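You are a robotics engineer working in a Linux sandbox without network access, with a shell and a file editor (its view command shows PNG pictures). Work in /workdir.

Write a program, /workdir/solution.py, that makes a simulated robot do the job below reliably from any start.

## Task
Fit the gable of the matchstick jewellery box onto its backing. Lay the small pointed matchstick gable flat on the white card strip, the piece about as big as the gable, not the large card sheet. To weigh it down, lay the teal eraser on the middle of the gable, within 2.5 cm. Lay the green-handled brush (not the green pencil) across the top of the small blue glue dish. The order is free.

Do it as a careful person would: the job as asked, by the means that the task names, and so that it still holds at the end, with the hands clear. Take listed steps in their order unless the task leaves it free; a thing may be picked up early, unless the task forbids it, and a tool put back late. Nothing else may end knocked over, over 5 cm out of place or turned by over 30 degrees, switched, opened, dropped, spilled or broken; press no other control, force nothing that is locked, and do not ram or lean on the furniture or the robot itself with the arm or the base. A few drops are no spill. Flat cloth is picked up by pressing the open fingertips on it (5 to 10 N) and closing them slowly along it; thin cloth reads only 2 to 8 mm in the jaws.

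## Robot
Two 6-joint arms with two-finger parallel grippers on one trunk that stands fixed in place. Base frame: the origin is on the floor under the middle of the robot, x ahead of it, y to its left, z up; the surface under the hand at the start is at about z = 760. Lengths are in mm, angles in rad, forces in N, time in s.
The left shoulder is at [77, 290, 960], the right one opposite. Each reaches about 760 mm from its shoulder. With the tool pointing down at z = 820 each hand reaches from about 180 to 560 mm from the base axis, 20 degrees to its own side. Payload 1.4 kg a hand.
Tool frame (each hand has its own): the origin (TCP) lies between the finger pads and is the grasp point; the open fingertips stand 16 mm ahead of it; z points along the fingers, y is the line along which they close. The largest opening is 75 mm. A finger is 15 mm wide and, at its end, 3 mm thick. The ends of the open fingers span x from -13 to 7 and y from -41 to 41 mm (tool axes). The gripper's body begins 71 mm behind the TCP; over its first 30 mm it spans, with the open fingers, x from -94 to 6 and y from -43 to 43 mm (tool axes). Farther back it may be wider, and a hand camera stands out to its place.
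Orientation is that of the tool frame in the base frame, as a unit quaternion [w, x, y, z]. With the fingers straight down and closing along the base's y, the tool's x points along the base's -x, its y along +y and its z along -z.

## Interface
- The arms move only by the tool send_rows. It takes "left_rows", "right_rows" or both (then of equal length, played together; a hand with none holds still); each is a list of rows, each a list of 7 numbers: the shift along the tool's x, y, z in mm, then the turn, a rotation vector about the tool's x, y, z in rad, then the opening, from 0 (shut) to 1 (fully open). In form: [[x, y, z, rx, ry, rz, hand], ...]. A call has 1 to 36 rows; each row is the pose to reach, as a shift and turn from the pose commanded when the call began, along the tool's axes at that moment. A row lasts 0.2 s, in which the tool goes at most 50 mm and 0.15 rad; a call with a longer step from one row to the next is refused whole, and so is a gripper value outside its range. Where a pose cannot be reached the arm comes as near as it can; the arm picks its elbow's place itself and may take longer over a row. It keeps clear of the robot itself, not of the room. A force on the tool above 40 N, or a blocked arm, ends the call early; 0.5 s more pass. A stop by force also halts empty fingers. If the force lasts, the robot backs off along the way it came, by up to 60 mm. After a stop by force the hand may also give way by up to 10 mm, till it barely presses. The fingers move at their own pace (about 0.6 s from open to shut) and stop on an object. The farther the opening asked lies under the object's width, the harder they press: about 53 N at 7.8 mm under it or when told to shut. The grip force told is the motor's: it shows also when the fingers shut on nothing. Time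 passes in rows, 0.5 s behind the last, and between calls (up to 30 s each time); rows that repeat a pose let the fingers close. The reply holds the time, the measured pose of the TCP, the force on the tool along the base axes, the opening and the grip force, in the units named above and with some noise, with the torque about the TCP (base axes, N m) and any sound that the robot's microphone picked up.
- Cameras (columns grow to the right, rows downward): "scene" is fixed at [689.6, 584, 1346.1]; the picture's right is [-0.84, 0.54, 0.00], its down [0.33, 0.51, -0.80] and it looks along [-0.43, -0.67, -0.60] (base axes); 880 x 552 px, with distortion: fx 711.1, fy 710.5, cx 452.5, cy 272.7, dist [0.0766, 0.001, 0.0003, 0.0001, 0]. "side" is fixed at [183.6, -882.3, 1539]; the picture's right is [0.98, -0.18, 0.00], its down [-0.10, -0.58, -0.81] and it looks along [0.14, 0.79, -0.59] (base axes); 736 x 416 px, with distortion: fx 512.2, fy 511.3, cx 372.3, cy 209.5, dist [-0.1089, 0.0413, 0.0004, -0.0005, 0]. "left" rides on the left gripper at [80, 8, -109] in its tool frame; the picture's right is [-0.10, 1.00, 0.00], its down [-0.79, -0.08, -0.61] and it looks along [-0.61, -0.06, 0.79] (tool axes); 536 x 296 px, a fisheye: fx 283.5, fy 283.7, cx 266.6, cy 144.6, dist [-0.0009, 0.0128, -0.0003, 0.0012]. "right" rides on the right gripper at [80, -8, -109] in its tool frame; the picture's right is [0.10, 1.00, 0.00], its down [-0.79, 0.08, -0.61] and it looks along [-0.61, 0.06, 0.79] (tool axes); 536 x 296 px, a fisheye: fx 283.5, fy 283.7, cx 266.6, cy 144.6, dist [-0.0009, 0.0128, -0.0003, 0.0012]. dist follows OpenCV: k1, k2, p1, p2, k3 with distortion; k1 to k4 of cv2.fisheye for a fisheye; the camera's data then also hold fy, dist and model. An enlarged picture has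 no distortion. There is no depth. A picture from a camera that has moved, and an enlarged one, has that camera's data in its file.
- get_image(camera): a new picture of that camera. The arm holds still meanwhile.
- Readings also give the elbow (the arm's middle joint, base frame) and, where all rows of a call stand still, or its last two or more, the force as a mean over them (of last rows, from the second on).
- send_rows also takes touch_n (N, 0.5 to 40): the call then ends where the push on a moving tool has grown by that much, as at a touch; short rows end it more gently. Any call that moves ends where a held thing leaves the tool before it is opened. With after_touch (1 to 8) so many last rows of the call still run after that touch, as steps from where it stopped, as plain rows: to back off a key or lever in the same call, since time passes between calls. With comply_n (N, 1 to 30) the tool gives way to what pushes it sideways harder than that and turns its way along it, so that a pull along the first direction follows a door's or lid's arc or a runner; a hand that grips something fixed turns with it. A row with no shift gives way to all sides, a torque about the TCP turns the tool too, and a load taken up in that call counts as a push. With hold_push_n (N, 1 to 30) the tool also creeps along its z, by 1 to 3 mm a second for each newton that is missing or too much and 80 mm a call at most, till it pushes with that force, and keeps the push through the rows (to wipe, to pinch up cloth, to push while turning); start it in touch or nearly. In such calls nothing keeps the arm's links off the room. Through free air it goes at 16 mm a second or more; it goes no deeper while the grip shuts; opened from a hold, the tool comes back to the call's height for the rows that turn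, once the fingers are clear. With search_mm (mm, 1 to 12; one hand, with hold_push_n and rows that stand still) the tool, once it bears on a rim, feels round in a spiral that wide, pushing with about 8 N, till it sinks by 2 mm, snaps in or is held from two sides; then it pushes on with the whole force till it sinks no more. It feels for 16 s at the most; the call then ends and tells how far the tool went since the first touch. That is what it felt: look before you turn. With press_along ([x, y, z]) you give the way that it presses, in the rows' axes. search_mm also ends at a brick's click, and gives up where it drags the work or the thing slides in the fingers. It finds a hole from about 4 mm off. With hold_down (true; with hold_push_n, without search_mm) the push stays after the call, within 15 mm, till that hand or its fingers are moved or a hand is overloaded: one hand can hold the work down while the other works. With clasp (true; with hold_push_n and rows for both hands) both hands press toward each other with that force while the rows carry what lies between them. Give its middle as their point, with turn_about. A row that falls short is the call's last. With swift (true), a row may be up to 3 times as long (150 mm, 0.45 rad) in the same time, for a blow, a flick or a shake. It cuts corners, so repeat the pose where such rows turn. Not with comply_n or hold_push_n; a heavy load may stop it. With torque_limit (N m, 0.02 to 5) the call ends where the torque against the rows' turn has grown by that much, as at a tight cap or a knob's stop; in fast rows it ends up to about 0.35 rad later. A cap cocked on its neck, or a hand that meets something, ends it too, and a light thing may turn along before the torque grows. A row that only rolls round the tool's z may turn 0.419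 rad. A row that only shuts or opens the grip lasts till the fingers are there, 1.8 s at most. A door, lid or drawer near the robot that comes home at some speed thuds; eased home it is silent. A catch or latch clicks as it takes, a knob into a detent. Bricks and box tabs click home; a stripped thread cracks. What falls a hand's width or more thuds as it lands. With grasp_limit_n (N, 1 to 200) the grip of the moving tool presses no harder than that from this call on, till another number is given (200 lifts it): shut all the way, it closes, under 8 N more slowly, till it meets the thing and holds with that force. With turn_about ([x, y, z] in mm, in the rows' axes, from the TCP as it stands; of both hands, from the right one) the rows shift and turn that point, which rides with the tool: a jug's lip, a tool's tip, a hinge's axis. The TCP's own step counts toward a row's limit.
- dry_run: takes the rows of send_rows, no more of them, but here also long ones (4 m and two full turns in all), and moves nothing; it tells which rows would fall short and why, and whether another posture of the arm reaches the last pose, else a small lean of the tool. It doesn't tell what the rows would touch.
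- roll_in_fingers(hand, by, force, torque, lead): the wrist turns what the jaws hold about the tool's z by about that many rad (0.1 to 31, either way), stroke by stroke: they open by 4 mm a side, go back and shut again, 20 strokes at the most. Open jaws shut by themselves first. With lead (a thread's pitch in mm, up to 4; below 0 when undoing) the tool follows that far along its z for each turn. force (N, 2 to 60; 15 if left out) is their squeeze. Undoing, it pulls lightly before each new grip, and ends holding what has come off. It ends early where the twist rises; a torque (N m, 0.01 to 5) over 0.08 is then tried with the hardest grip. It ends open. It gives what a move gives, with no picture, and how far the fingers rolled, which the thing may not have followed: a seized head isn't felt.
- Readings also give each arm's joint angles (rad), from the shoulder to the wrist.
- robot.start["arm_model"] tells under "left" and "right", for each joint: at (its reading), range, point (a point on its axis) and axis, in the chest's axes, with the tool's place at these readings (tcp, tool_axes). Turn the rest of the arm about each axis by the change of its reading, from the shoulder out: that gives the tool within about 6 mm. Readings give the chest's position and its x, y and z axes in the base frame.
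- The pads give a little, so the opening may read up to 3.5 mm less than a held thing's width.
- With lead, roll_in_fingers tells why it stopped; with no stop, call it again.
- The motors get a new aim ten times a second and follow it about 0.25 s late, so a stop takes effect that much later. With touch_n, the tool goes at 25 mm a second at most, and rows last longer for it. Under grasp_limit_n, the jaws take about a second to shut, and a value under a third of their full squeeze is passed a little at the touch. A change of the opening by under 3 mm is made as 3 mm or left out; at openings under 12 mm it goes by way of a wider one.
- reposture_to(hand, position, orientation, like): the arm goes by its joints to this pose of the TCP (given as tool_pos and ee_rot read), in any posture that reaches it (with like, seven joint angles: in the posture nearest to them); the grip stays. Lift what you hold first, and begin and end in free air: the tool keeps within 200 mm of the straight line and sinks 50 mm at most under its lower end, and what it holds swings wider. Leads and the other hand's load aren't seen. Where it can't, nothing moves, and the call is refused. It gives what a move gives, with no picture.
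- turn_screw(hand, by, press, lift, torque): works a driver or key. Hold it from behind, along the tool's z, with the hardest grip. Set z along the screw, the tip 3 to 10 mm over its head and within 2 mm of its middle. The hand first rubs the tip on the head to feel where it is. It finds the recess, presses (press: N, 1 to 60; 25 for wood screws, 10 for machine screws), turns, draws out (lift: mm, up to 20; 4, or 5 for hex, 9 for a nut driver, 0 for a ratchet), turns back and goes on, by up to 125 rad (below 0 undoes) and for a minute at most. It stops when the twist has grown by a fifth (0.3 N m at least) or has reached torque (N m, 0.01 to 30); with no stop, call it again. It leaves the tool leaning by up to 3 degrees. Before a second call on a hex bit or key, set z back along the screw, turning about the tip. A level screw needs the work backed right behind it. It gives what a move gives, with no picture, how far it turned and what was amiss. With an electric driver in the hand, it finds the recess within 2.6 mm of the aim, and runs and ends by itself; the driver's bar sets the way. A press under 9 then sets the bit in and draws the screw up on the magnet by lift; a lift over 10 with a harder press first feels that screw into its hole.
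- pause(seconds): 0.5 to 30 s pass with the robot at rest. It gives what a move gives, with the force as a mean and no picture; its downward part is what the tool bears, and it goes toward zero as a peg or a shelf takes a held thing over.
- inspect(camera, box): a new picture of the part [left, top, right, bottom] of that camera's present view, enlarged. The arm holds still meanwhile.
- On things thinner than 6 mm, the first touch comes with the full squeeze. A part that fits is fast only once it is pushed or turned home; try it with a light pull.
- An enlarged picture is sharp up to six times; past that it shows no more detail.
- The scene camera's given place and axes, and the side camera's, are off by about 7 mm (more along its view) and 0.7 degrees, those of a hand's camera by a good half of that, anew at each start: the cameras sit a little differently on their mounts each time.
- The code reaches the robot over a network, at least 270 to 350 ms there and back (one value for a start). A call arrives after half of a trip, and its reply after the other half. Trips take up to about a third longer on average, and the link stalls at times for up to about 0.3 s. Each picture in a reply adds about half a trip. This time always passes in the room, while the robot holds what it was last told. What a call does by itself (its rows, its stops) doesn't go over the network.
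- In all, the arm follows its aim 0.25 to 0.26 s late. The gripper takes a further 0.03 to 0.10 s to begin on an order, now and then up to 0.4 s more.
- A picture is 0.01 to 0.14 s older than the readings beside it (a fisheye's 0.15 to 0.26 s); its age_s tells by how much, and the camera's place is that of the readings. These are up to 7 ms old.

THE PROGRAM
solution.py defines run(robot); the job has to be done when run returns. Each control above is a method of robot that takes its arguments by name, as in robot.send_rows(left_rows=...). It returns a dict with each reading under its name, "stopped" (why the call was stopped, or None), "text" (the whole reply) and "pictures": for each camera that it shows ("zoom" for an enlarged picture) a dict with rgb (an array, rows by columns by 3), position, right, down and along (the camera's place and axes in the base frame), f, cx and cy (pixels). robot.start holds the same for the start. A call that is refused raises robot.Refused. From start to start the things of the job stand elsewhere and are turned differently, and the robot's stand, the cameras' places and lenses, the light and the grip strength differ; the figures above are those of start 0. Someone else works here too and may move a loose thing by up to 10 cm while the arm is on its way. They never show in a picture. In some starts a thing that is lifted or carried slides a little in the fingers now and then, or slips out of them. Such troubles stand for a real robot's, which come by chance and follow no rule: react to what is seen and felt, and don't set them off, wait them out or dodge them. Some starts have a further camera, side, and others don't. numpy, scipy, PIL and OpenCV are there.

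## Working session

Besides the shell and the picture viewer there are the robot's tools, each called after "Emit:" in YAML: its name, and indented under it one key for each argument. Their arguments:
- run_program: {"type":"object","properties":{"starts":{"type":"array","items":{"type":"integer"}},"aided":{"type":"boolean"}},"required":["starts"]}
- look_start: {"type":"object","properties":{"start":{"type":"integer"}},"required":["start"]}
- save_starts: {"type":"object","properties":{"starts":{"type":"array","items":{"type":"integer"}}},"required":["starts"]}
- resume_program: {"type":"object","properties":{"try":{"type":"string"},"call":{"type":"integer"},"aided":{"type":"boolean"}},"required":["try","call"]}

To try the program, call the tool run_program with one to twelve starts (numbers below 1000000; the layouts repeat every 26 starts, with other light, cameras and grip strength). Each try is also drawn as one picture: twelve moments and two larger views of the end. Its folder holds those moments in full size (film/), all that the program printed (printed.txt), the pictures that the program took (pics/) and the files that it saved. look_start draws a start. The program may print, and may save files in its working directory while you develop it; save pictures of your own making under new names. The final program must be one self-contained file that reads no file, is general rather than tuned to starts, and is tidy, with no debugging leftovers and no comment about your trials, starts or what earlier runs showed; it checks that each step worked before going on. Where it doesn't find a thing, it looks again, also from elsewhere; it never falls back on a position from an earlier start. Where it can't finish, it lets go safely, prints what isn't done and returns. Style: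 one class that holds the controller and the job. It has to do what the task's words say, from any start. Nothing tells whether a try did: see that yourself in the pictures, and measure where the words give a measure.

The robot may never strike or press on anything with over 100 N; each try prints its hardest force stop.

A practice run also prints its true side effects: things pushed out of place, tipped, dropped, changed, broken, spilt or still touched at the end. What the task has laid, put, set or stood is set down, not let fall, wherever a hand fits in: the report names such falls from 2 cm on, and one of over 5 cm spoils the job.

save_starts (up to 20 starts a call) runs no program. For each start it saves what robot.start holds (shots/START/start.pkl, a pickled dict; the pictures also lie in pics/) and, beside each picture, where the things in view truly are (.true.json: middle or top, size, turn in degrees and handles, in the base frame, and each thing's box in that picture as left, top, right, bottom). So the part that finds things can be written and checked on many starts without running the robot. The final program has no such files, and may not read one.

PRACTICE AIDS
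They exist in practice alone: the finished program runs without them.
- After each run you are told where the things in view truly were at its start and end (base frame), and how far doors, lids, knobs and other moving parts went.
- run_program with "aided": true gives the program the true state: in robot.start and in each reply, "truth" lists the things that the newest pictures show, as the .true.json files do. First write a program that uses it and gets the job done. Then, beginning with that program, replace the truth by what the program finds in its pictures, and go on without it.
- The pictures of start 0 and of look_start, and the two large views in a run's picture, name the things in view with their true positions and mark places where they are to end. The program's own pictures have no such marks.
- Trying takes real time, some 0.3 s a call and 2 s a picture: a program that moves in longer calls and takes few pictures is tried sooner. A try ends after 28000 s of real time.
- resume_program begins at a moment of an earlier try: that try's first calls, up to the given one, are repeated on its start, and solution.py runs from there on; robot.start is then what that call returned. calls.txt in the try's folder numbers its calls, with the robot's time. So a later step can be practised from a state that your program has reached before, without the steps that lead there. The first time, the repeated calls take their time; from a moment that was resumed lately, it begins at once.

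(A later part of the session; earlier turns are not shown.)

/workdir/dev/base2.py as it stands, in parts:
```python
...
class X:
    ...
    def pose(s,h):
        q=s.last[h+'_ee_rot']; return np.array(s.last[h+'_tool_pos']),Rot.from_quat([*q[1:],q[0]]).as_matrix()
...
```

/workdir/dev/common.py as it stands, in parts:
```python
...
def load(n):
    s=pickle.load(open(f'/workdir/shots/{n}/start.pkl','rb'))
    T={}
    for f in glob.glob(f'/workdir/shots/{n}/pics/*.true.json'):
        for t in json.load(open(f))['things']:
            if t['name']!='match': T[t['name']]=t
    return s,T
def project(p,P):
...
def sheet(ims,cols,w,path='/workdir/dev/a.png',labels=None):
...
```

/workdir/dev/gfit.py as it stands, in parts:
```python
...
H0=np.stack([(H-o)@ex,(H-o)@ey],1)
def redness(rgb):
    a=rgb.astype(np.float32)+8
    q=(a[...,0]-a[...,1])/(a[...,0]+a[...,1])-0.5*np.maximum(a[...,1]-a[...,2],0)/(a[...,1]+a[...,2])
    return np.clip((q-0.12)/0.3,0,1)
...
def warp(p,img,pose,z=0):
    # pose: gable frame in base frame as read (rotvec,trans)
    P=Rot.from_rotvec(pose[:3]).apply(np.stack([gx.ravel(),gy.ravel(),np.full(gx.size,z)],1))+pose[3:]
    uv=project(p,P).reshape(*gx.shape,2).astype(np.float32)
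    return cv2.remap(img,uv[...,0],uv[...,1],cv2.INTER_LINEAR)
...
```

View /workdir/dev/a.png

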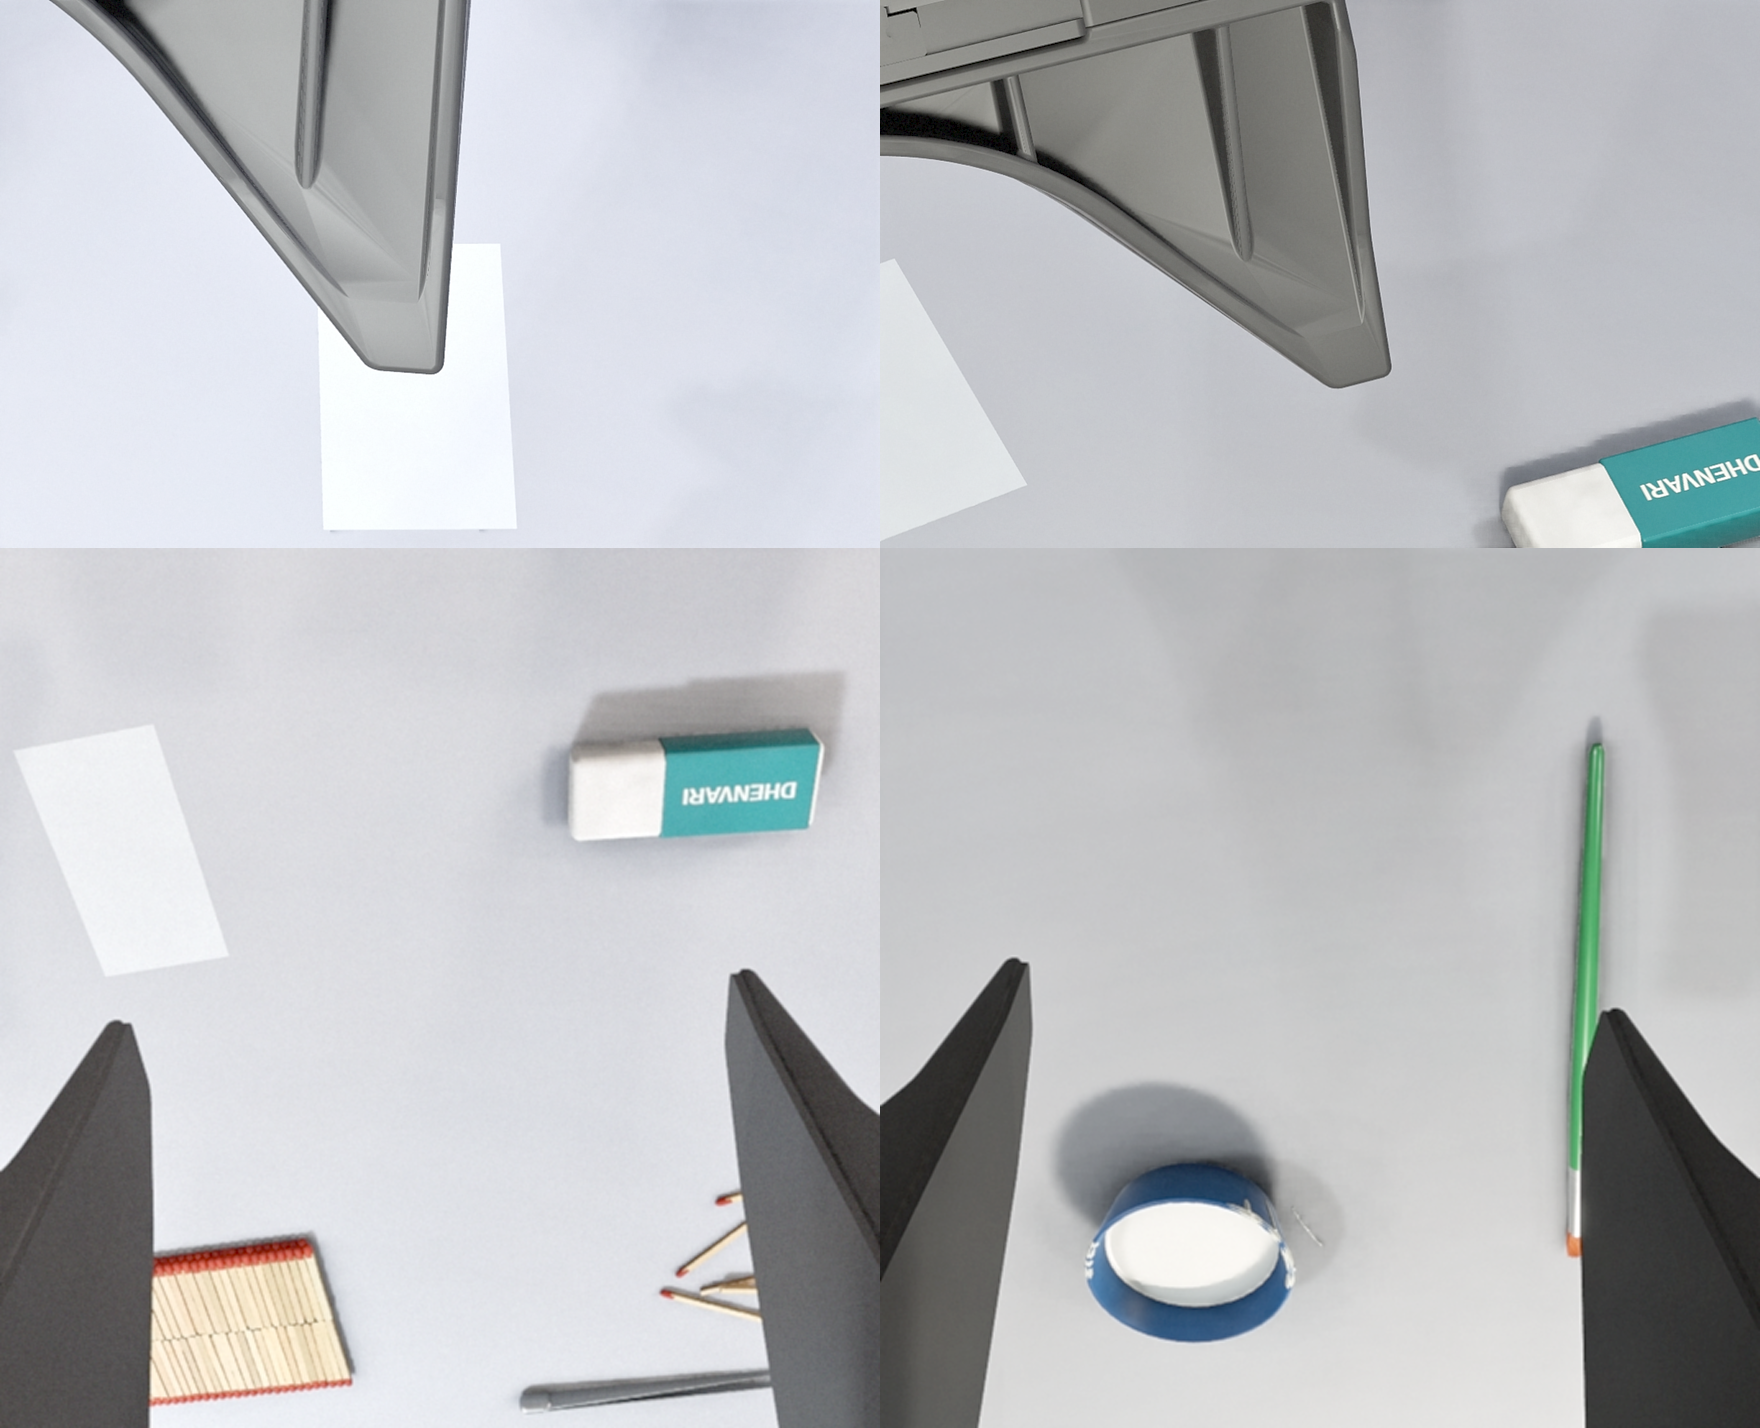

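```bash
cd /workdir/dev; cat > gfit2.py <<'E'
import os; os.environ['OMP_NUM_THREADS']='1'; os.environ['OPENBLAS_NUM_THREADS']='1'
from common import *
from scipy.spatial.transform import Rotation as Rot
from scipy.optimize import least_squares
from scipy import ndimage as ndi
from gfit import H0,redness
def tool(r,h):
    q=r[h+'_ee_rot']; return np.array(r[h+'_tool_pos']),Rot.from_quat([*q[1:],q[0]]).as_matrix()
def axes(p): return np.stack([p['right'],p['down'],p['along']],1)
def tips(p,st,h):
    t,R=tool(st,h); w=st[h+'_opening']/2+1.8
    N=np.array([[5.5,-w,14.8],[5.5,w,14.8]]); uv0=project(p,t+N@R.T); s=np.linalg.norm(uv0[1]-uv0[0])/(2*w)
    g=p['rgb'].astype(np.float32).max(2); out=[]
    for u,v in uv0:
        r=int(16*s); x0,y0=max(0,int(u)-r),max(0,int(v)-r); a=g[y0:int(v)+r+int(5*s),x0:int(u)+r]
        lo,hi=np.percentile(a,4),np.percentile(a,70); lab,n=ndi.label(ndi.binary_opening(a<lo+0.3*(hi-lo),iterations=1))
        k=np.bincount(lab[-2])[1:].argmax()+1; ys,xs=np.nonzero(lab==k); yt=ys.min(); xt=int(xs[ys<yt+3].mean())
        m=int(4*s); b=a[max(0,yt-m):yt+m,max(0,xt-m):xt+m]; bg=np.median(b[:m//2]); fg=np.percentile(b,5)
        b=cv2.resize(b,None,fx=4,fy=4,interpolation=cv2.INTER_CUBIC)<(bg+fg)/2
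        ys,xs=np.nonzero(b); k=ys<ys.min()+1.5*s*4
        out.append([x0+max(0,xt-m)+(xs[k].mean()+.5)/4-.5,y0+max(0,yt-m)+(ys[k].mean()+.5)/4-.5])
    out=np.array(out); c0=R.T@(p['position']-t); A0=R.T@axes(p); ax=(N.mean(0)-c0);ax/=np.linalg.norm(ax)
    def cam(d):
        A=Rot.from_rotvec(ax*d[3]/100).as_matrix()@A0; return c0+d[:3],A
    def res(d):
        c,A=cam(d); return (project(dict(p,position=c,right=A[:,0],down=A[:,1],along=A[:,2]),N)-out).ravel()
    d=least_squares(res,np.zeros(4)).x
    return cam(d),d
def fixcam(p,st,h,mount):
    t,R=tool(st,h); A=R@mount[1]; return dict(p,position=t+R@mount[0],right=A[:,0],down=A[:,1],along=A[:,2])
def sdf(P,H,shape):
    r,l,fan=shape; u=H+[fan,0]; u=u/np.linalg.norm(u,axis=1)[:,None]; d=P[:,None]-H
    a=(d*u).sum(2); b=d[...,1]*u[:,0]-d[...,0]*u[:,1]
    return (np.hypot(np.maximum(abs(a)-l,0),b)-r).min(1)
def tmpl(H,shape,blur,res,P=None):
    gx,gy=np.meshgrid(np.arange(-12,64,res),np.arange(-50,50,res)); G=np.stack([gx.ravel(),gy.ravel()],1)
    near=np.min(np.linalg.norm(G[:,None]-H0,axis=2),1)<4.5+2.5*blur
    T=np.zeros(len(G)); T[near]=np.clip(0.5-sdf(G[near],H,shape)/res,0,1)
    T=ndi.gaussian_filter(T.reshape(gx.shape),blur/res).ravel()
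    return np.c_[G[near],np.zeros(near.sum())],T[near]
def sample(p,img,pose,P):
    uv=project(p,Rot.from_rotvec(pose[:3]).apply(P)+pose[3:]); return ndi.map_coordinates(img,[uv[:,1],uv[:,0]],order=1)
def blurred(p,pose,b): return cv2.GaussianBlur(redness(p['rgb']),(0,0),b*p['f']/np.linalg.norm(pose[3:]-p['position'])*0.92)
def fit(p,pose,TT):
    for b,(P,T) in TT:
        img=blurred(p,pose,b); p0=pose.copy(); S=np.array([.02,.02,.02,1,1,1])
        s=least_squares(lambda d:np.r_[sample(p,img,p0+(d-1)*S,P)-T,(d-1)*0.02],np.ones(6),diff_step=0.02,max_nfev=25); pose=p0+(s.x-1)*S
    return pose,np.sqrt(np.mean(s.fun**2))
def init(p,c):
    a=p['rgb'].astype(float); m=((a[...,0]-a[...,2])/(a.sum(2)+30)>0.07).astype(np.float32)
    X,Y=np.meshgrid(np.arange(-70,70.)+c[0],np.arange(-70,70.)+c[1]); uv=project(p,np.dstack([X,Y,X*0+761.5])).astype(np.float32)
    M=cv2.remap(m,uv[...,0],uv[...,1],1)>0.5; R=cv2.remap(redness(p['rgb']),uv[...,0],uv[...,1],1)>0.5
    lab,n=ndi.label(ndi.binary_closing(M,iterations=2)); M=lab==1+np.argmax(np.bincount(lab.ravel())[1:]); R&=M
    c=np.array([X[M].mean(),Y[M].mean()]); r=np.array([X[R].mean(),Y[R].mean()]); u=(r-c)/np.linalg.norm(r-c)
    return np.array([0,0,np.arctan2(u[1],u[0]),*(c-18*u),761.5])
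if __name__=='__main__':
    shape=(1.6,1.3,45); TT=[(b,tmpl(H0,shape,b,max(.3,b/2))) for b in(4,2,1,.4)]; V=[]
    for n in (6,15,24,9):
        L=pickle.load(open(f'../runs/006_start{n}/log.pkl','rb')); M={}
        for t,r in L:
            for a in r.get('truth',[]):
                if a['name']=='matchstick gable': g=a
            if t.startswith('tips'):
                h=t[5:]; M[h],d=tips(r['pictures']['zoom'],r['state'],h); print(n,h,'mount',d.round(2))
            if t.startswith('gable'):
                h=t[6:]; p=fixcam(r['pictures']['zoom'],r['state'],h,M[h])
                try: pose,e=fit(p,init(p,g['centre']),TT)
                except Exception as ex: print('fail');continue
                V.append(dict(n=n,h=h,p=p,pose=pose,e=e,g=g,st=r['state']))
    pickle.dump(V,open('V.pkl','wb'))
    from gfit import warp
    sheet([warp(v['p'],v['p']['rgb'],v['pose']) for v in V],12,150,labels=[f"{i} {v['e']:.3f}" for i,v in enumerate(V)])
E
time python3 gfit2.py
```

```text
6 left mount [-5.24 -2.6   6.71 -4.5 ]
6 right mount [ 7.81 -2.94 -9.63  0.37]
15 left mount [ 3.81  0.28 -1.03  0.38]
15 right mount [-5.3   0.23  4.68 -0.14]
24 left mount [ 2.49 -0.69  0.63 -0.28]
24 right mount [-0.53  2.91 -2.09 -0.12]
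fail
9 left mount [-4.54 -0.44  0.79  1.39]
9 right mount [ 3.92 -1.56 -5.63 -0.1 ]
real	0m8.523s
user	0m7.900s
sys	0m0.339s
```

View /workdir/dev/a.png

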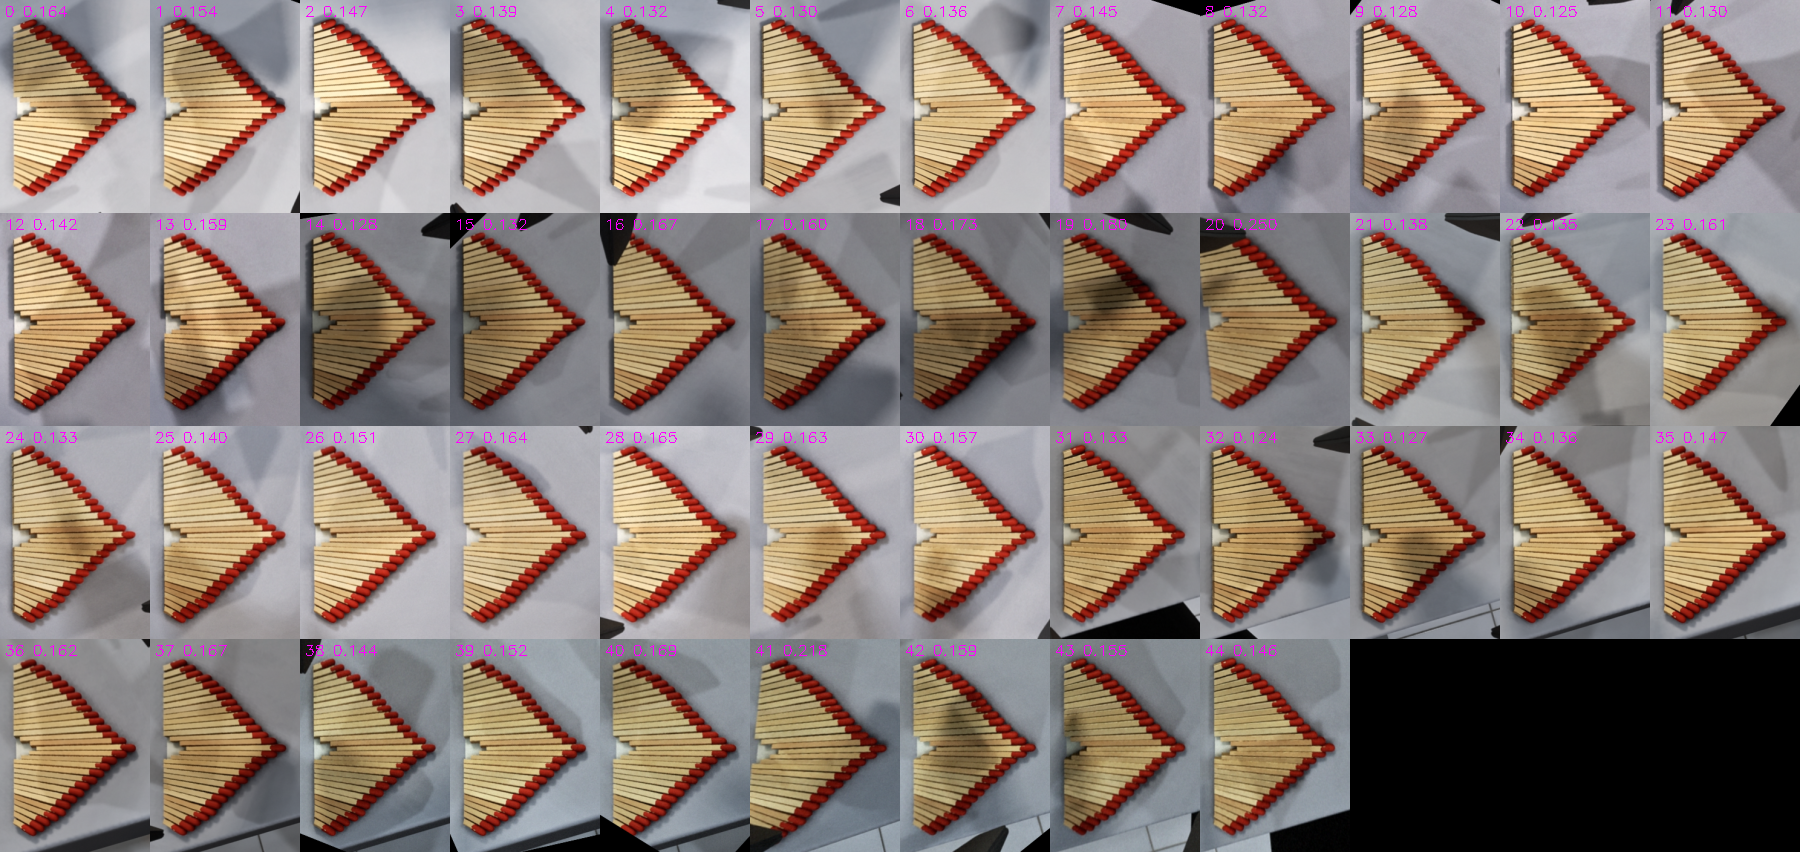

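```bash
cd /workdir/dev; cat > gba.py <<'E'
from gfit2 import *
V=[v for i,v in enumerate(pickle.load(open('V.pkl','rb'))) if i not in(16,20,40,41)]
th=np.r_[H0.ravel(),1.7,1.3,45]; b=0.35; res=0.25
imgs=[blurred(v['p'],v['pose'],b) for v in V]; S=np.array([.02,.02,.02,1,1,1])
def TP(th): return tmpl(th[:58].reshape(-1,2),th[58:],b,res)
for it in range(6):
    P,T=TP(th); st=np.r_[np.full(60,.05),2.]
    JT=np.stack([-(TP(th+e*st)[1]-T)/s for e,s in zip(np.eye(61),st)],1)
    A=np.zeros((61,61));g=np.zeros(61);keep=[]
    for v,img in zip(V,imgs):
        r=sample(v['p'],img,v['pose'],P)-T
        J=np.stack([(sample(v['p'],img,v['pose']+e*S*.05,P)-sample(v['p'],img,v['pose']-e*S*.05,P))/.1 for e in np.eye(6)],1)
        Hi=np.linalg.inv(J.T@J); B=J.T@JT; A+=JT.T@JT-B.T@Hi@B; g+=JT.T@r-B.T@Hi@(J.T@r); keep.append((Hi,B,J.T@r)); v['e']=np.sqrt(np.mean(r**2))
    G=np.zeros((4,61)); G[0,0:58:2]=1;G[1,1:58:2]=1;c=H0-H0.mean(0);G[2,:58]=c.ravel()/20;G[3,:58]=(c[:,::-1]*[-1,1]).ravel()/20
    d=-np.linalg.solve(A+1e5*G.T@G+np.eye(61)*1e-3,g); th+=d
    for v,(Hi,B,gr) in zip(V,keep): v['pose']=v['pose']-S*(Hi@(gr+B@d))
    print(it,np.mean([v['e'] for v in V]),abs(d[:58]).max(),th[58:])
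H=th[:58].reshape(-1,2); print(H.round(2).tolist()); print(np.linalg.lstsq(np.c_[H0,np.ones(29)],H,rcond=None)[0])
pickle.dump((th,V),open('ba.pkl','wb'))
E
time python3 gba.py; cat > gerr.py <<'E'
from gfit2 import *
th,V=pickle.load(open('ba.pkl','rb'))
for v in V:
    h=v['h']; t,R=tool(v['st'],h); G=Rot.from_rotvec(v['pose'][:3]).as_matrix(); g=v['g']
    Gt=Rot.from_euler('z',g['yaw']+12,degrees=True).as_matrix(); ot=np.array([*g['centre'][:2],761.6])+Rot.from_euler('z',g['yaw'],degrees=True).apply([-21,-2.4,0])
    E=Gt@G.T; tt=ot+E@(t-v['pose'][3:]); w=np.degrees(Rot.from_matrix(E).as_rotvec()); q=v['st'][h+'_joint angles']
    a=q[0]*(1 if h=='right' else -1); Z=Rot.from_euler('z',-a).as_matrix()
    print(v['n'],h[0],'q6 %5.2f'%q[6],'rot(arm frame)',(Z@w).round(1),'rot(tool)',(R.T@w).round(1),'pos(arm)',(Z@(tt-t)).round(1),'%.3f'%v['e'])
E
python3 gerr.py
```

```text
0 0.16230387451508643 0.38683276769554936 [ 1.62486115  1.33846484 66.49480253]
1 0.11759058424970445 0.19538681279539302 [ 1.58068772  1.3986011  83.39469189]
2 0.10977118441023524 0.09992145031076172 [ 1.565379    1.41953664 88.52228373]
3 0.10856556884054706 0.07606724022726787 [ 1.5643747   1.41817003 89.88744487]
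4 0.10807355352351924 0.04690649036978337 [ 1.56467337  1.41245981 89.88323499]
5 0.10778297240141979 0.039563924303923435 [ 1.56767842  1.40482101 90.30398208]
[[6.4, 34.86], [9.57, 33.31], [11.88, 31.17], [15.42, 29.32], [18.27, 26.99], [20.28, 24.31], [22.86, 21.83], [25.64, 19.27], [28.03, 16.66], [31.15, 14.13], [33.91, 11.38], [36.6, 8.75], [39.22, 6.16], [43.25, 3.54], [46.85, 0.82], [43.06, -2.07], [39.51, -4.55], [36.87, -7.16], [34.04, -10.01], [31.83, -12.63], [29.01, -15.47], [26.85, -17.88], [24.65, -20.61], [21.9, -23.11], [19.01, -25.49], [16.39, -28.03], [12.25, -29.81], [9.88, -32.04], [5.97, -34.1]]
[[ 9.82967191e-01  5.40982257e-04]
 [-1.02515985e-04  1.00516055e+00]
 [ 4.35042696e-01 -1.72639674e-02]]
6 l q6  1.74 rot(arm frame) [ 1.4 -1.6 -3.3] rot(tool) [ 1.8 -1.1  3.3] pos(arm) [ 0.8 -3.8 -0.9] 0.118
6 l q6  1.13 rot(arm frame) [ 3.4 -1.9 -2.6] rot(tool) [ 0.3 -3.8  2.6] pos(arm) [ 0.1 -2.1 -2.7] 0.108
6 l q6  0.56 rot(arm frame) [ 4.5 -1.9 -2. ] rot(tool) [-2.8 -4.   2. ] pos(arm) [-1.2 -2.8 -2.6] 0.107
6 l q6  0.00 rot(arm frame) [ 4.7 -1.  -1.7] rot(tool) [-4.7 -1.   1.7] pos(arm) [-2.5 -1.9 -0.3] 0.110
6 l q6 -0.56 rot(arm frame) [ 2.8  0.6 -2.7] rot(tool) [-2.   1.9  2.8] pos(arm) [-2.1  1.7  2. ] 0.108
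6 l q6 -1.13 rot(arm frame) [-0.3  0.6 -3.4] rot(tool) [0.6 0.  3.4] pos(arm) [-0.1  5.   0.2] 0.099
6 l q6 -1.73 rot(arm frame) [-2.4 -0.4 -2.7] rot(tool) [-0.8 -2.3  2.7] pos(arm) [ 0.4  5.8 -1.6] 0.089
15 r q6 -1.72 rot(arm frame) [ 3.  -4.1 -0.3] rot(tool) [ 4.5 -2.4  0.3] pos(arm) [ 0.5  5.2 -2.3] 0.094
15 r q6 -1.13 rot(arm frame) [ 2.7 -2.8  0.6] rot(tool) [ 1.4 -3.6 -0.6] pos(arm) [ 2.6  6.6 -2.9] 0.088
15 r q6 -0.55 rot(arm frame) [ 1.1 -1.3  0.7] rot(tool) [-0.2 -1.7 -0.7] pos(arm) [ 3.1  6.4 -1.5] 0.097
15 r q6  0.01 rot(arm frame) [-1.8 -1.4 -0.3] rot(tool) [ 1.8 -1.4  0.3] pos(arm) [ 2.2  7.6 -1.1] 0.099
15 r q6  0.56 rot(arm frame) [-3.4 -3.2 -0.9] rot(tool) [ 1.2 -4.5  0.9] pos(arm) [ 2.1  6.5 -3.5] 0.102
15 r q6  1.12 rot(arm frame) [-3.5 -4.8 -0. ] rot(tool) [-2.8 -5.2  0. ] pos(arm) [ 0.6  5.8 -4.3] 0.105
15 r q6  1.72 rot(arm frame) [-2.3 -6.   1. ] rot(tool) [-6.2 -1.4 -1. ] pos(arm) [-2.1  5.2 -2.4] 0.118
15 l q6  1.74 rot(arm frame) [-2.5  2.5 -1.8] rot(tool) [-2.8  2.   1.8] pos(arm) [-9.5 13.1 -5.3] 0.104
15 l q6  1.13 rot(arm frame) [-0.3 -0.1 -1.9] rot(tool) [0.2 0.2 1.9] pos(arm) [-9.5 16.1 -6.7] 0.096
15 l q6 -0.00 rot(arm frame) [3.  2.8 0.1] rot(tool) [-3.   2.8 -0.1] pos(arm) [-7.3 13.7 -4.4] 0.115
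15 l q6 -0.56 rot(arm frame) [ 2.8  5.  -0.3] rot(tool) [0.3 5.7 0.3] pos(arm) [-8.3 13.5 -3.4] 0.132
15 l q6 -1.13 rot(arm frame) [ 2.1  5.9 -0.9] rot(tool) [4.4 4.4 0.9] pos(arm) [-8.3 14.5 -5.3] 0.147
24 r q6 -1.05 rot(arm frame) [-0.2  3.2 -2.9] rot(tool) [-2.7  1.8  2.9] pos(arm) [ -6.4 -10.2  -4.6] 0.113
24 r q6 -0.44 rot(arm frame) [-1.6  1.9 -3.6] rot(tool) [0.7 2.4 3.6] pos(arm) [-7.6 -5.6 -4.5] 0.113
24 r q6  1.85 rot(arm frame) [ 2.6 -1.7 -2.2] rot(tool) [-1.   3.   2.3] pos(arm) [ -5.2 -10.9  -5.3] 0.112
24 l q6  1.68 rot(arm frame) [ 3.1 -2.8  0.7] rot(tool) [ 3.1 -2.8 -0.7] pos(arm) [-1.  3. -3.] 0.104
24 l q6  1.08 rot(arm frame) [ 4.5 -2.   1.8] rot(tool) [-0.3 -4.9 -1.8] pos(arm) [ 0.6  3.4 -4.8] 0.101
24 l q6  0.54 rot(arm frame) [ 5.2 -0.4  2.7] rot(tool) [-4.3 -3.  -2.7] pos(arm) [ 1.8  1.  -4. ] 0.105
24 l q6  0.00 rot(arm frame) [4.7 1.4 2.9] rot(tool) [-4.6  1.4 -3. ] pos(arm) [ 1.   0.5 -1.5] 0.119
24 l q6 -0.53 rot(arm frame) [3.1 2.5 2.1] rot(tool) [-1.4  3.7 -2.1] pos(arm) [ 0.   1.8 -0.2] 0.121
24 l q6 -1.09 rot(arm frame) [2.  2.7 1.5] rot(tool) [ 1.5  3.  -1.5] pos(arm) [-0.2  2.6 -1. ] 0.116
24 l q6 -1.67 rot(arm frame) [0.8 2.3 1.6] rot(tool) [ 2.4  0.5 -1.6] pos(arm) [-1.5  3.6 -2.7] 0.109
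9 r q6 -1.71 rot(arm frame) [ 0.2  1.  -2.3] rot(tool) [-0.9 -0.3  2.3] pos(arm) [-0.9  2.1 -2.7] 0.096
9 r q6 -1.12 rot(arm frame) [-1.6 -0.3 -2.8] rot(tool) [0.9 1.3 2.8] pos(arm) [-1.3  5.  -1.1] 0.097
9 r q6 -0.55 rot(arm frame) [-1.9 -2.6 -3.5] rot(tool) [ 3.  -1.3  3.5] pos(arm) [-1.4  6.2 -3. ] 0.102
9 r q6 -0.00 rot(arm frame) [-0.7 -4.2 -3.3] rot(tool) [ 0.7 -4.2  3.3] pos(arm) [ 0.1  4.9 -5.4] 0.102
9 r q6  0.55 rot(arm frame) [ 0.9 -4.8 -2.4] rot(tool) [-3.3 -3.6  2.4] pos(arm) [ 0.2  1.8 -5.4] 0.105
9 r q6  1.11 rot(arm frame) [ 2.3 -4.3 -1.8] rot(tool) [-4.9  0.1  1.7] pos(arm) [-0.8 -0.1 -3. ] 0.117
9 r q6  1.70 rot(arm frame) [ 3.  -3.1 -2.3] rot(tool) [-2.7  3.4  2.3] pos(arm) [-0.2 -1.3 -0.2] 0.124
9 l q6  1.73 rot(arm frame) [ 5.1  3.  -4.1] rot(tool) [-2.2 -5.5  4.1] pos(arm) [-5.7  6.  -8.7] 0.104
9 l q6  1.12 rot(arm frame) [ 5.1  4.8 -2.9] rot(tool) [-6.5 -2.5  2.9] pos(arm) [-3.4  8.6 -6.5] 0.102
9 l q6 -0.55 rot(arm frame) [ 0.1  4.9 -4.2] rot(tool) [2.4 4.2 4.2] pos(arm) [-0.5 12.7 -6.3] 0.108
9 l q6 -1.12 rot(arm frame) [-0.8  4.1 -4. ] rot(tool) [4.  1.1 4. ] pos(arm) [-1.5 10.7 -8.7] 0.107
9 l q6 -1.72 rot(arm frame) [-0.9  3.1 -3.6] rot(tool) [ 3.  -1.3  3.6] pos(arm) [-2.9  8.9 -9.5] 0.103
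real	1m4.830s
user	0m58.220s
sys	0m5.831s
```

```bash
cd /workdir/dev; cat > gaff.py <<'E'
from gfit2 import *
th,V=pickle.load(open('ba.pkl','rb')); H=th[:58].reshape(-1,2); shape=th[58:]; c=np.array([22.,0])
def run(Hh):
    TT=[(b,tmpl(Hh,shape,b,max(.25,b/2))) for b in(1,.35)]; out=[]
    for v in V:
        pose,e=fit(v['p'],v['pose'],TT); n=Rot.from_rotvec(pose[:3]).apply([0,0,1]); t,R=tool(v['st'],v['h']); q=v['st'][v['h']+'_joint angles']
        a=q[0]*(1 if v['h']=='right' else -1); z=np.degrees(n[0]+0j.real)+1j*np.degrees(n[1]); yaw=np.arctan2(-R[1,0],-R[0,0])
        out.append((z*np.exp(-1j*a),np.exp(1j*(yaw-a)),np.exp(1j*(pose[2]-yaw)),pose,e))
    return out
keys=sorted({(v['n'],v['h']) for v in V})
def resid(out,show=False):
    r=np.zeros(len(V),complex)
    for k in keys:
        i=[j for j,v in enumerate(V) if (v['n'],v['h'])==k]; A=np.array([[1,out[j][1]] for j in i]); z=np.array([out[j][0] for j in i])
        s=np.linalg.solve(A.conj().T@A+np.diag([0,1.0]),A.conj().T@z); r[i]=z-A@s
        if show: print(k,s.round(1),(r[i]/A[:,1]).round(1))
    return np.r_[r.real,r.imag]
def Hof(a): return (H-c)@np.array([[1+a[0],a[1]],[a[1],1-a[0]]])+c
a=np.array([0.012,0.])
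for it in range(2):
    r=resid(run(Hof(a))); J=np.stack([(resid(run(Hof(a+e*.004)))-r)/.004 for e in np.eye(2)],1); a-=np.linalg.lstsq(J,r,rcond=None)[0]; print(a,r.std())
out=run(Hof(a)); print(resid(out,True).std())
for v,o in zip(V,out): v['pose']=o[3]; v['e']=o[4]
print(np.linalg.lstsq(np.c_[H0,np.ones(29)],Hof(a),rcond=None)[0])
pickle.dump((np.r_[Hof(a).ravel(),shape],V),open('ba2.pkl','wb'))
E
python3 gaff.py; sed -i 's/ba.pkl/ba2.pkl/' gerr.py; python3 gerr.py | cut -c1-50,78-
```

```text
[0.01264126 0.00529919] 0.691527526011822
[0.01262022 0.00533011] 0.2167349689254488
(6, 'left') [0.7+1.5j 0.5+1.1j] [-0.1+0.6j -0.1+0.2j  0.2-0.2j  0.4+0.2j  0.1+0.2j -0.1+0.1j  0.2-0.j ]
(9, 'left') [-3.2+1.3j  0.3-0.j ] [ 0.1-0.j  -0.2-0.1j  0.2+0.4j -0. -0.1j  0.2-0.3j]
(9, 'right') [1.3+0.5j 0.1+0.1j] [-0.1-0.j  -0. -0.1j  0. +0.1j  0.1+0.1j -0. +0.2j -0.2-0.1j  0.4-0.1j]
(15, 'left') [-4.4-0.1j -0. -0.4j] [-0.2+0.1j  0.3-0.4j -0.1+0.4j -0.3-0.3j  0.2-0.1j]
(15, 'right') [3.3+0.1j 0.4-0.1j] [ 0.1-0.2j  0.4-0.1j -0.1+0.3j -0.4+0.1j -0.1-0.3j  0.5-0.1j  0. +0.3j]
(24, 'left') [-0.1+1.8j  0.2-0.1j] [ 0.1-0.j   0.2+0.2j -0.2+0.2j -0.2-0.3j  0.3-0.3j  0.1+0.3j -0.2-0.j ]
(24, 'right') [-1.7+0.6j  0.1-0.j ] [ 0. -0.2j -0. +0.2j  0.1-0.j ]
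0.21641296557590523
[[ 0.99537534  0.00577348]
 [ 0.00525381  0.99247466]
 [ 0.16279621 -0.13198966]]
6 l q6  1.74 rot(arm frame) [ 1.6  1.  -2.7] rot(trm) [ 2.8 -3.7 -1.3] 0.122
6 l q6  1.13 rot(arm frame) [ 2.4  0.3 -2.4] rot(trm) [ 1.5 -2.  -1.3] 0.115
6 l q6  0.56 rot(arm frame) [ 2.6 -0.9 -2.5] rot(trm) [-1.  -1.7 -1.3] 0.111
6 l q6  0.00 rot(arm frame) [ 2.7 -1.7 -2.3] rot(trm) [-2.6 -0.3 -0.8] 0.106
6 l q6 -0.56 rot(arm frame) [ 2.3 -2.  -2.3] rot(trm) [-3.5  1.6  0.1] 0.101
6 l q6 -1.13 rot(arm frame) [ 1.6 -2.1 -2.4] rot(trm) [-2.5  3.6  0.5] 0.100
6 l q6 -1.73 rot(arm frame) [ 0.5 -1.7 -2.3] rot(trm) [-0.5  4.5  0.4] 0.099
15 r q6 -1.72 rot(arm frame) [ 0.6 -3.5 -0.2] rot(arm) [ 1.   6.5 -1.4] 0.099
15 r q6 -1.13 rot(arm frame) [ 0.7 -3.8  0.1] rot(arm) [ 1.8  7.8 -2.3] 0.089
15 r q6 -0.55 rot(arm frame) [ 0.4 -3.5  0.2] rot(arm) [ 1.9  7.2 -2.4] 0.091
15 r q6  0.01 rot(arm frame) [ 0.  -3.2  0.3] rot(arm) [ 1.5  6.1 -2.3] 0.094
15 r q6  0.56 rot(arm frame) [-0.4 -3.4  0. ] rot(arm) [ 1.5  4.5 -2.4] 0.106
15 r q6  1.12 rot(arm frame) [-0.8 -3.5  0.2] rot(arm) [ 0.9  4.7 -2.2] 0.117
15 r q6  1.72 rot(arm frame) [-0.3 -3.4  0.5] rot(arm) [-0.2  4.4 -1. ] 0.130
15 l q6  1.74 rot(arm frame) [-0.2  4.1 -1.3] rot(arm) [-8.4 12.2 -6.2] 0.097
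15 l q6  1.13 rot(arm frame) [-0.1  3.6 -0.9] rot(arm) [-7.5 15.4 -4.9] 0.102
15 l q6 -0.00 rot(arm frame) [-0.   4.5 -0.8] rot() [-6.  15.9 -4.6] 0.124
15 l q6 -0.56 rot(arm frame) [-0.4  5.1 -1.1] rot() [-7.2 15.2 -6.2] 0.135
15 l q6 -1.13 rot(arm frame) [-0.4  4.8 -0.9] rot() [-8.7 14.5 -8.5] 0.148
24 r q6 -1.05 rot(arm frame) [ 0.6  1.4 -3.3] rot(arm) [-7.3 -9.9 -6.3] 0.108
24 r q6 -0.44 rot(arm frame) [ 0.8  1.6 -2.8] rot(arm) [-7.  -7.  -5.9] 0.110
24 r q6  1.85 rot(arm frame) [ 0.4  1.8 -2.9] rot(arm) [ -3.  -10.2  -6.6] 0.114
24 l q6  1.68 rot(arm frame) [ 2.1 -0.   1.7] rot(arm) [ 1.   3.5 -2.5] 0.107
24 l q6  1.08 rot(arm frame) [ 2.2 -0.   2.1] rot(arm) [ 1.4  4.1 -3. ] 0.112
24 l q6  0.54 rot(arm frame) [1.8 0.1 2.1] rot(too) [ 1.6  3.1 -2.9] 0.116
24 l q6  0.00 rot(arm frame) [1.3 0.  2.2] rot(too) [ 0.6  3.  -2.6] 0.124
24 l q6 -0.53 rot(arm frame) [ 1.2 -0.2  2.1] rot(arm) [-1.   2.4 -2.7] 0.123
24 l q6 -1.09 rot(arm frame) [ 1.6 -0.2  2.1] rot(arm) [-2.3  2.1 -2.3] 0.119
24 l q6 -1.67 rot(arm frame) [1.8 0.2 2. ] rot(too) [-3.   3.1 -2. ] 0.115
9 r q6 -1.71 rot(arm frame) [ 0.5 -1.2 -3. ] rot(trm) [-2.4  2.  -2.7] 0.094
9 r q6 -1.12 rot(arm frame) [ 0.6 -1.3 -2.8] rot(trm) [-1.6  4.3 -2.9] 0.090
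9 r q6 -0.55 rot(arm frame) [ 0.8 -1.3 -2.6] rot(trm) [-0.3  4.2 -3.2] 0.100
9 r q6 -0.00 rot(arm frame) [ 0.7 -1.5 -2.7] rot(trm) [ 0.9  3.7 -3.6] 0.110
9 r q6  0.55 rot(arm frame) [ 0.7 -1.6 -2.7] rot(trm) [ 1.5  2.3 -3.7] 0.116
9 r q6  1.11 rot(arm frame) [ 0.5 -1.3 -2.6] rot(trm) [ 1.5  1.2 -2.9] 0.125
9 r q6  1.70 rot(arm frame) [-0.  -1.2 -2.7] rot(trm) [ 1.3 -0.2 -2.5] 0.126
9 l q6  1.73 rot(arm frame) [ 1.8  3.1 -4. ] rot(trm) [-5.5  7.  -7.2] 0.115
9 l q6  1.12 rot(arm frame) [ 1.4  3.  -3.6] rot(trm) [-4.6 10.9 -6.3] 0.112
9 l q6 -0.55 rot(arm frame) [ 1.5  2.5 -3.5] rot(t [-2.1 11.5 -6.6] 0.113
9 l q6 -1.12 rot(arm frame) [ 1.1  3.1 -3.7] rot(t [-2.3 10.  -7.2] 0.112
9 l q6 -1.72 rot(arm frame) [ 1.   3.5 -4. ] rot(t [-2.5  8.2 -8.2] 0.106
```

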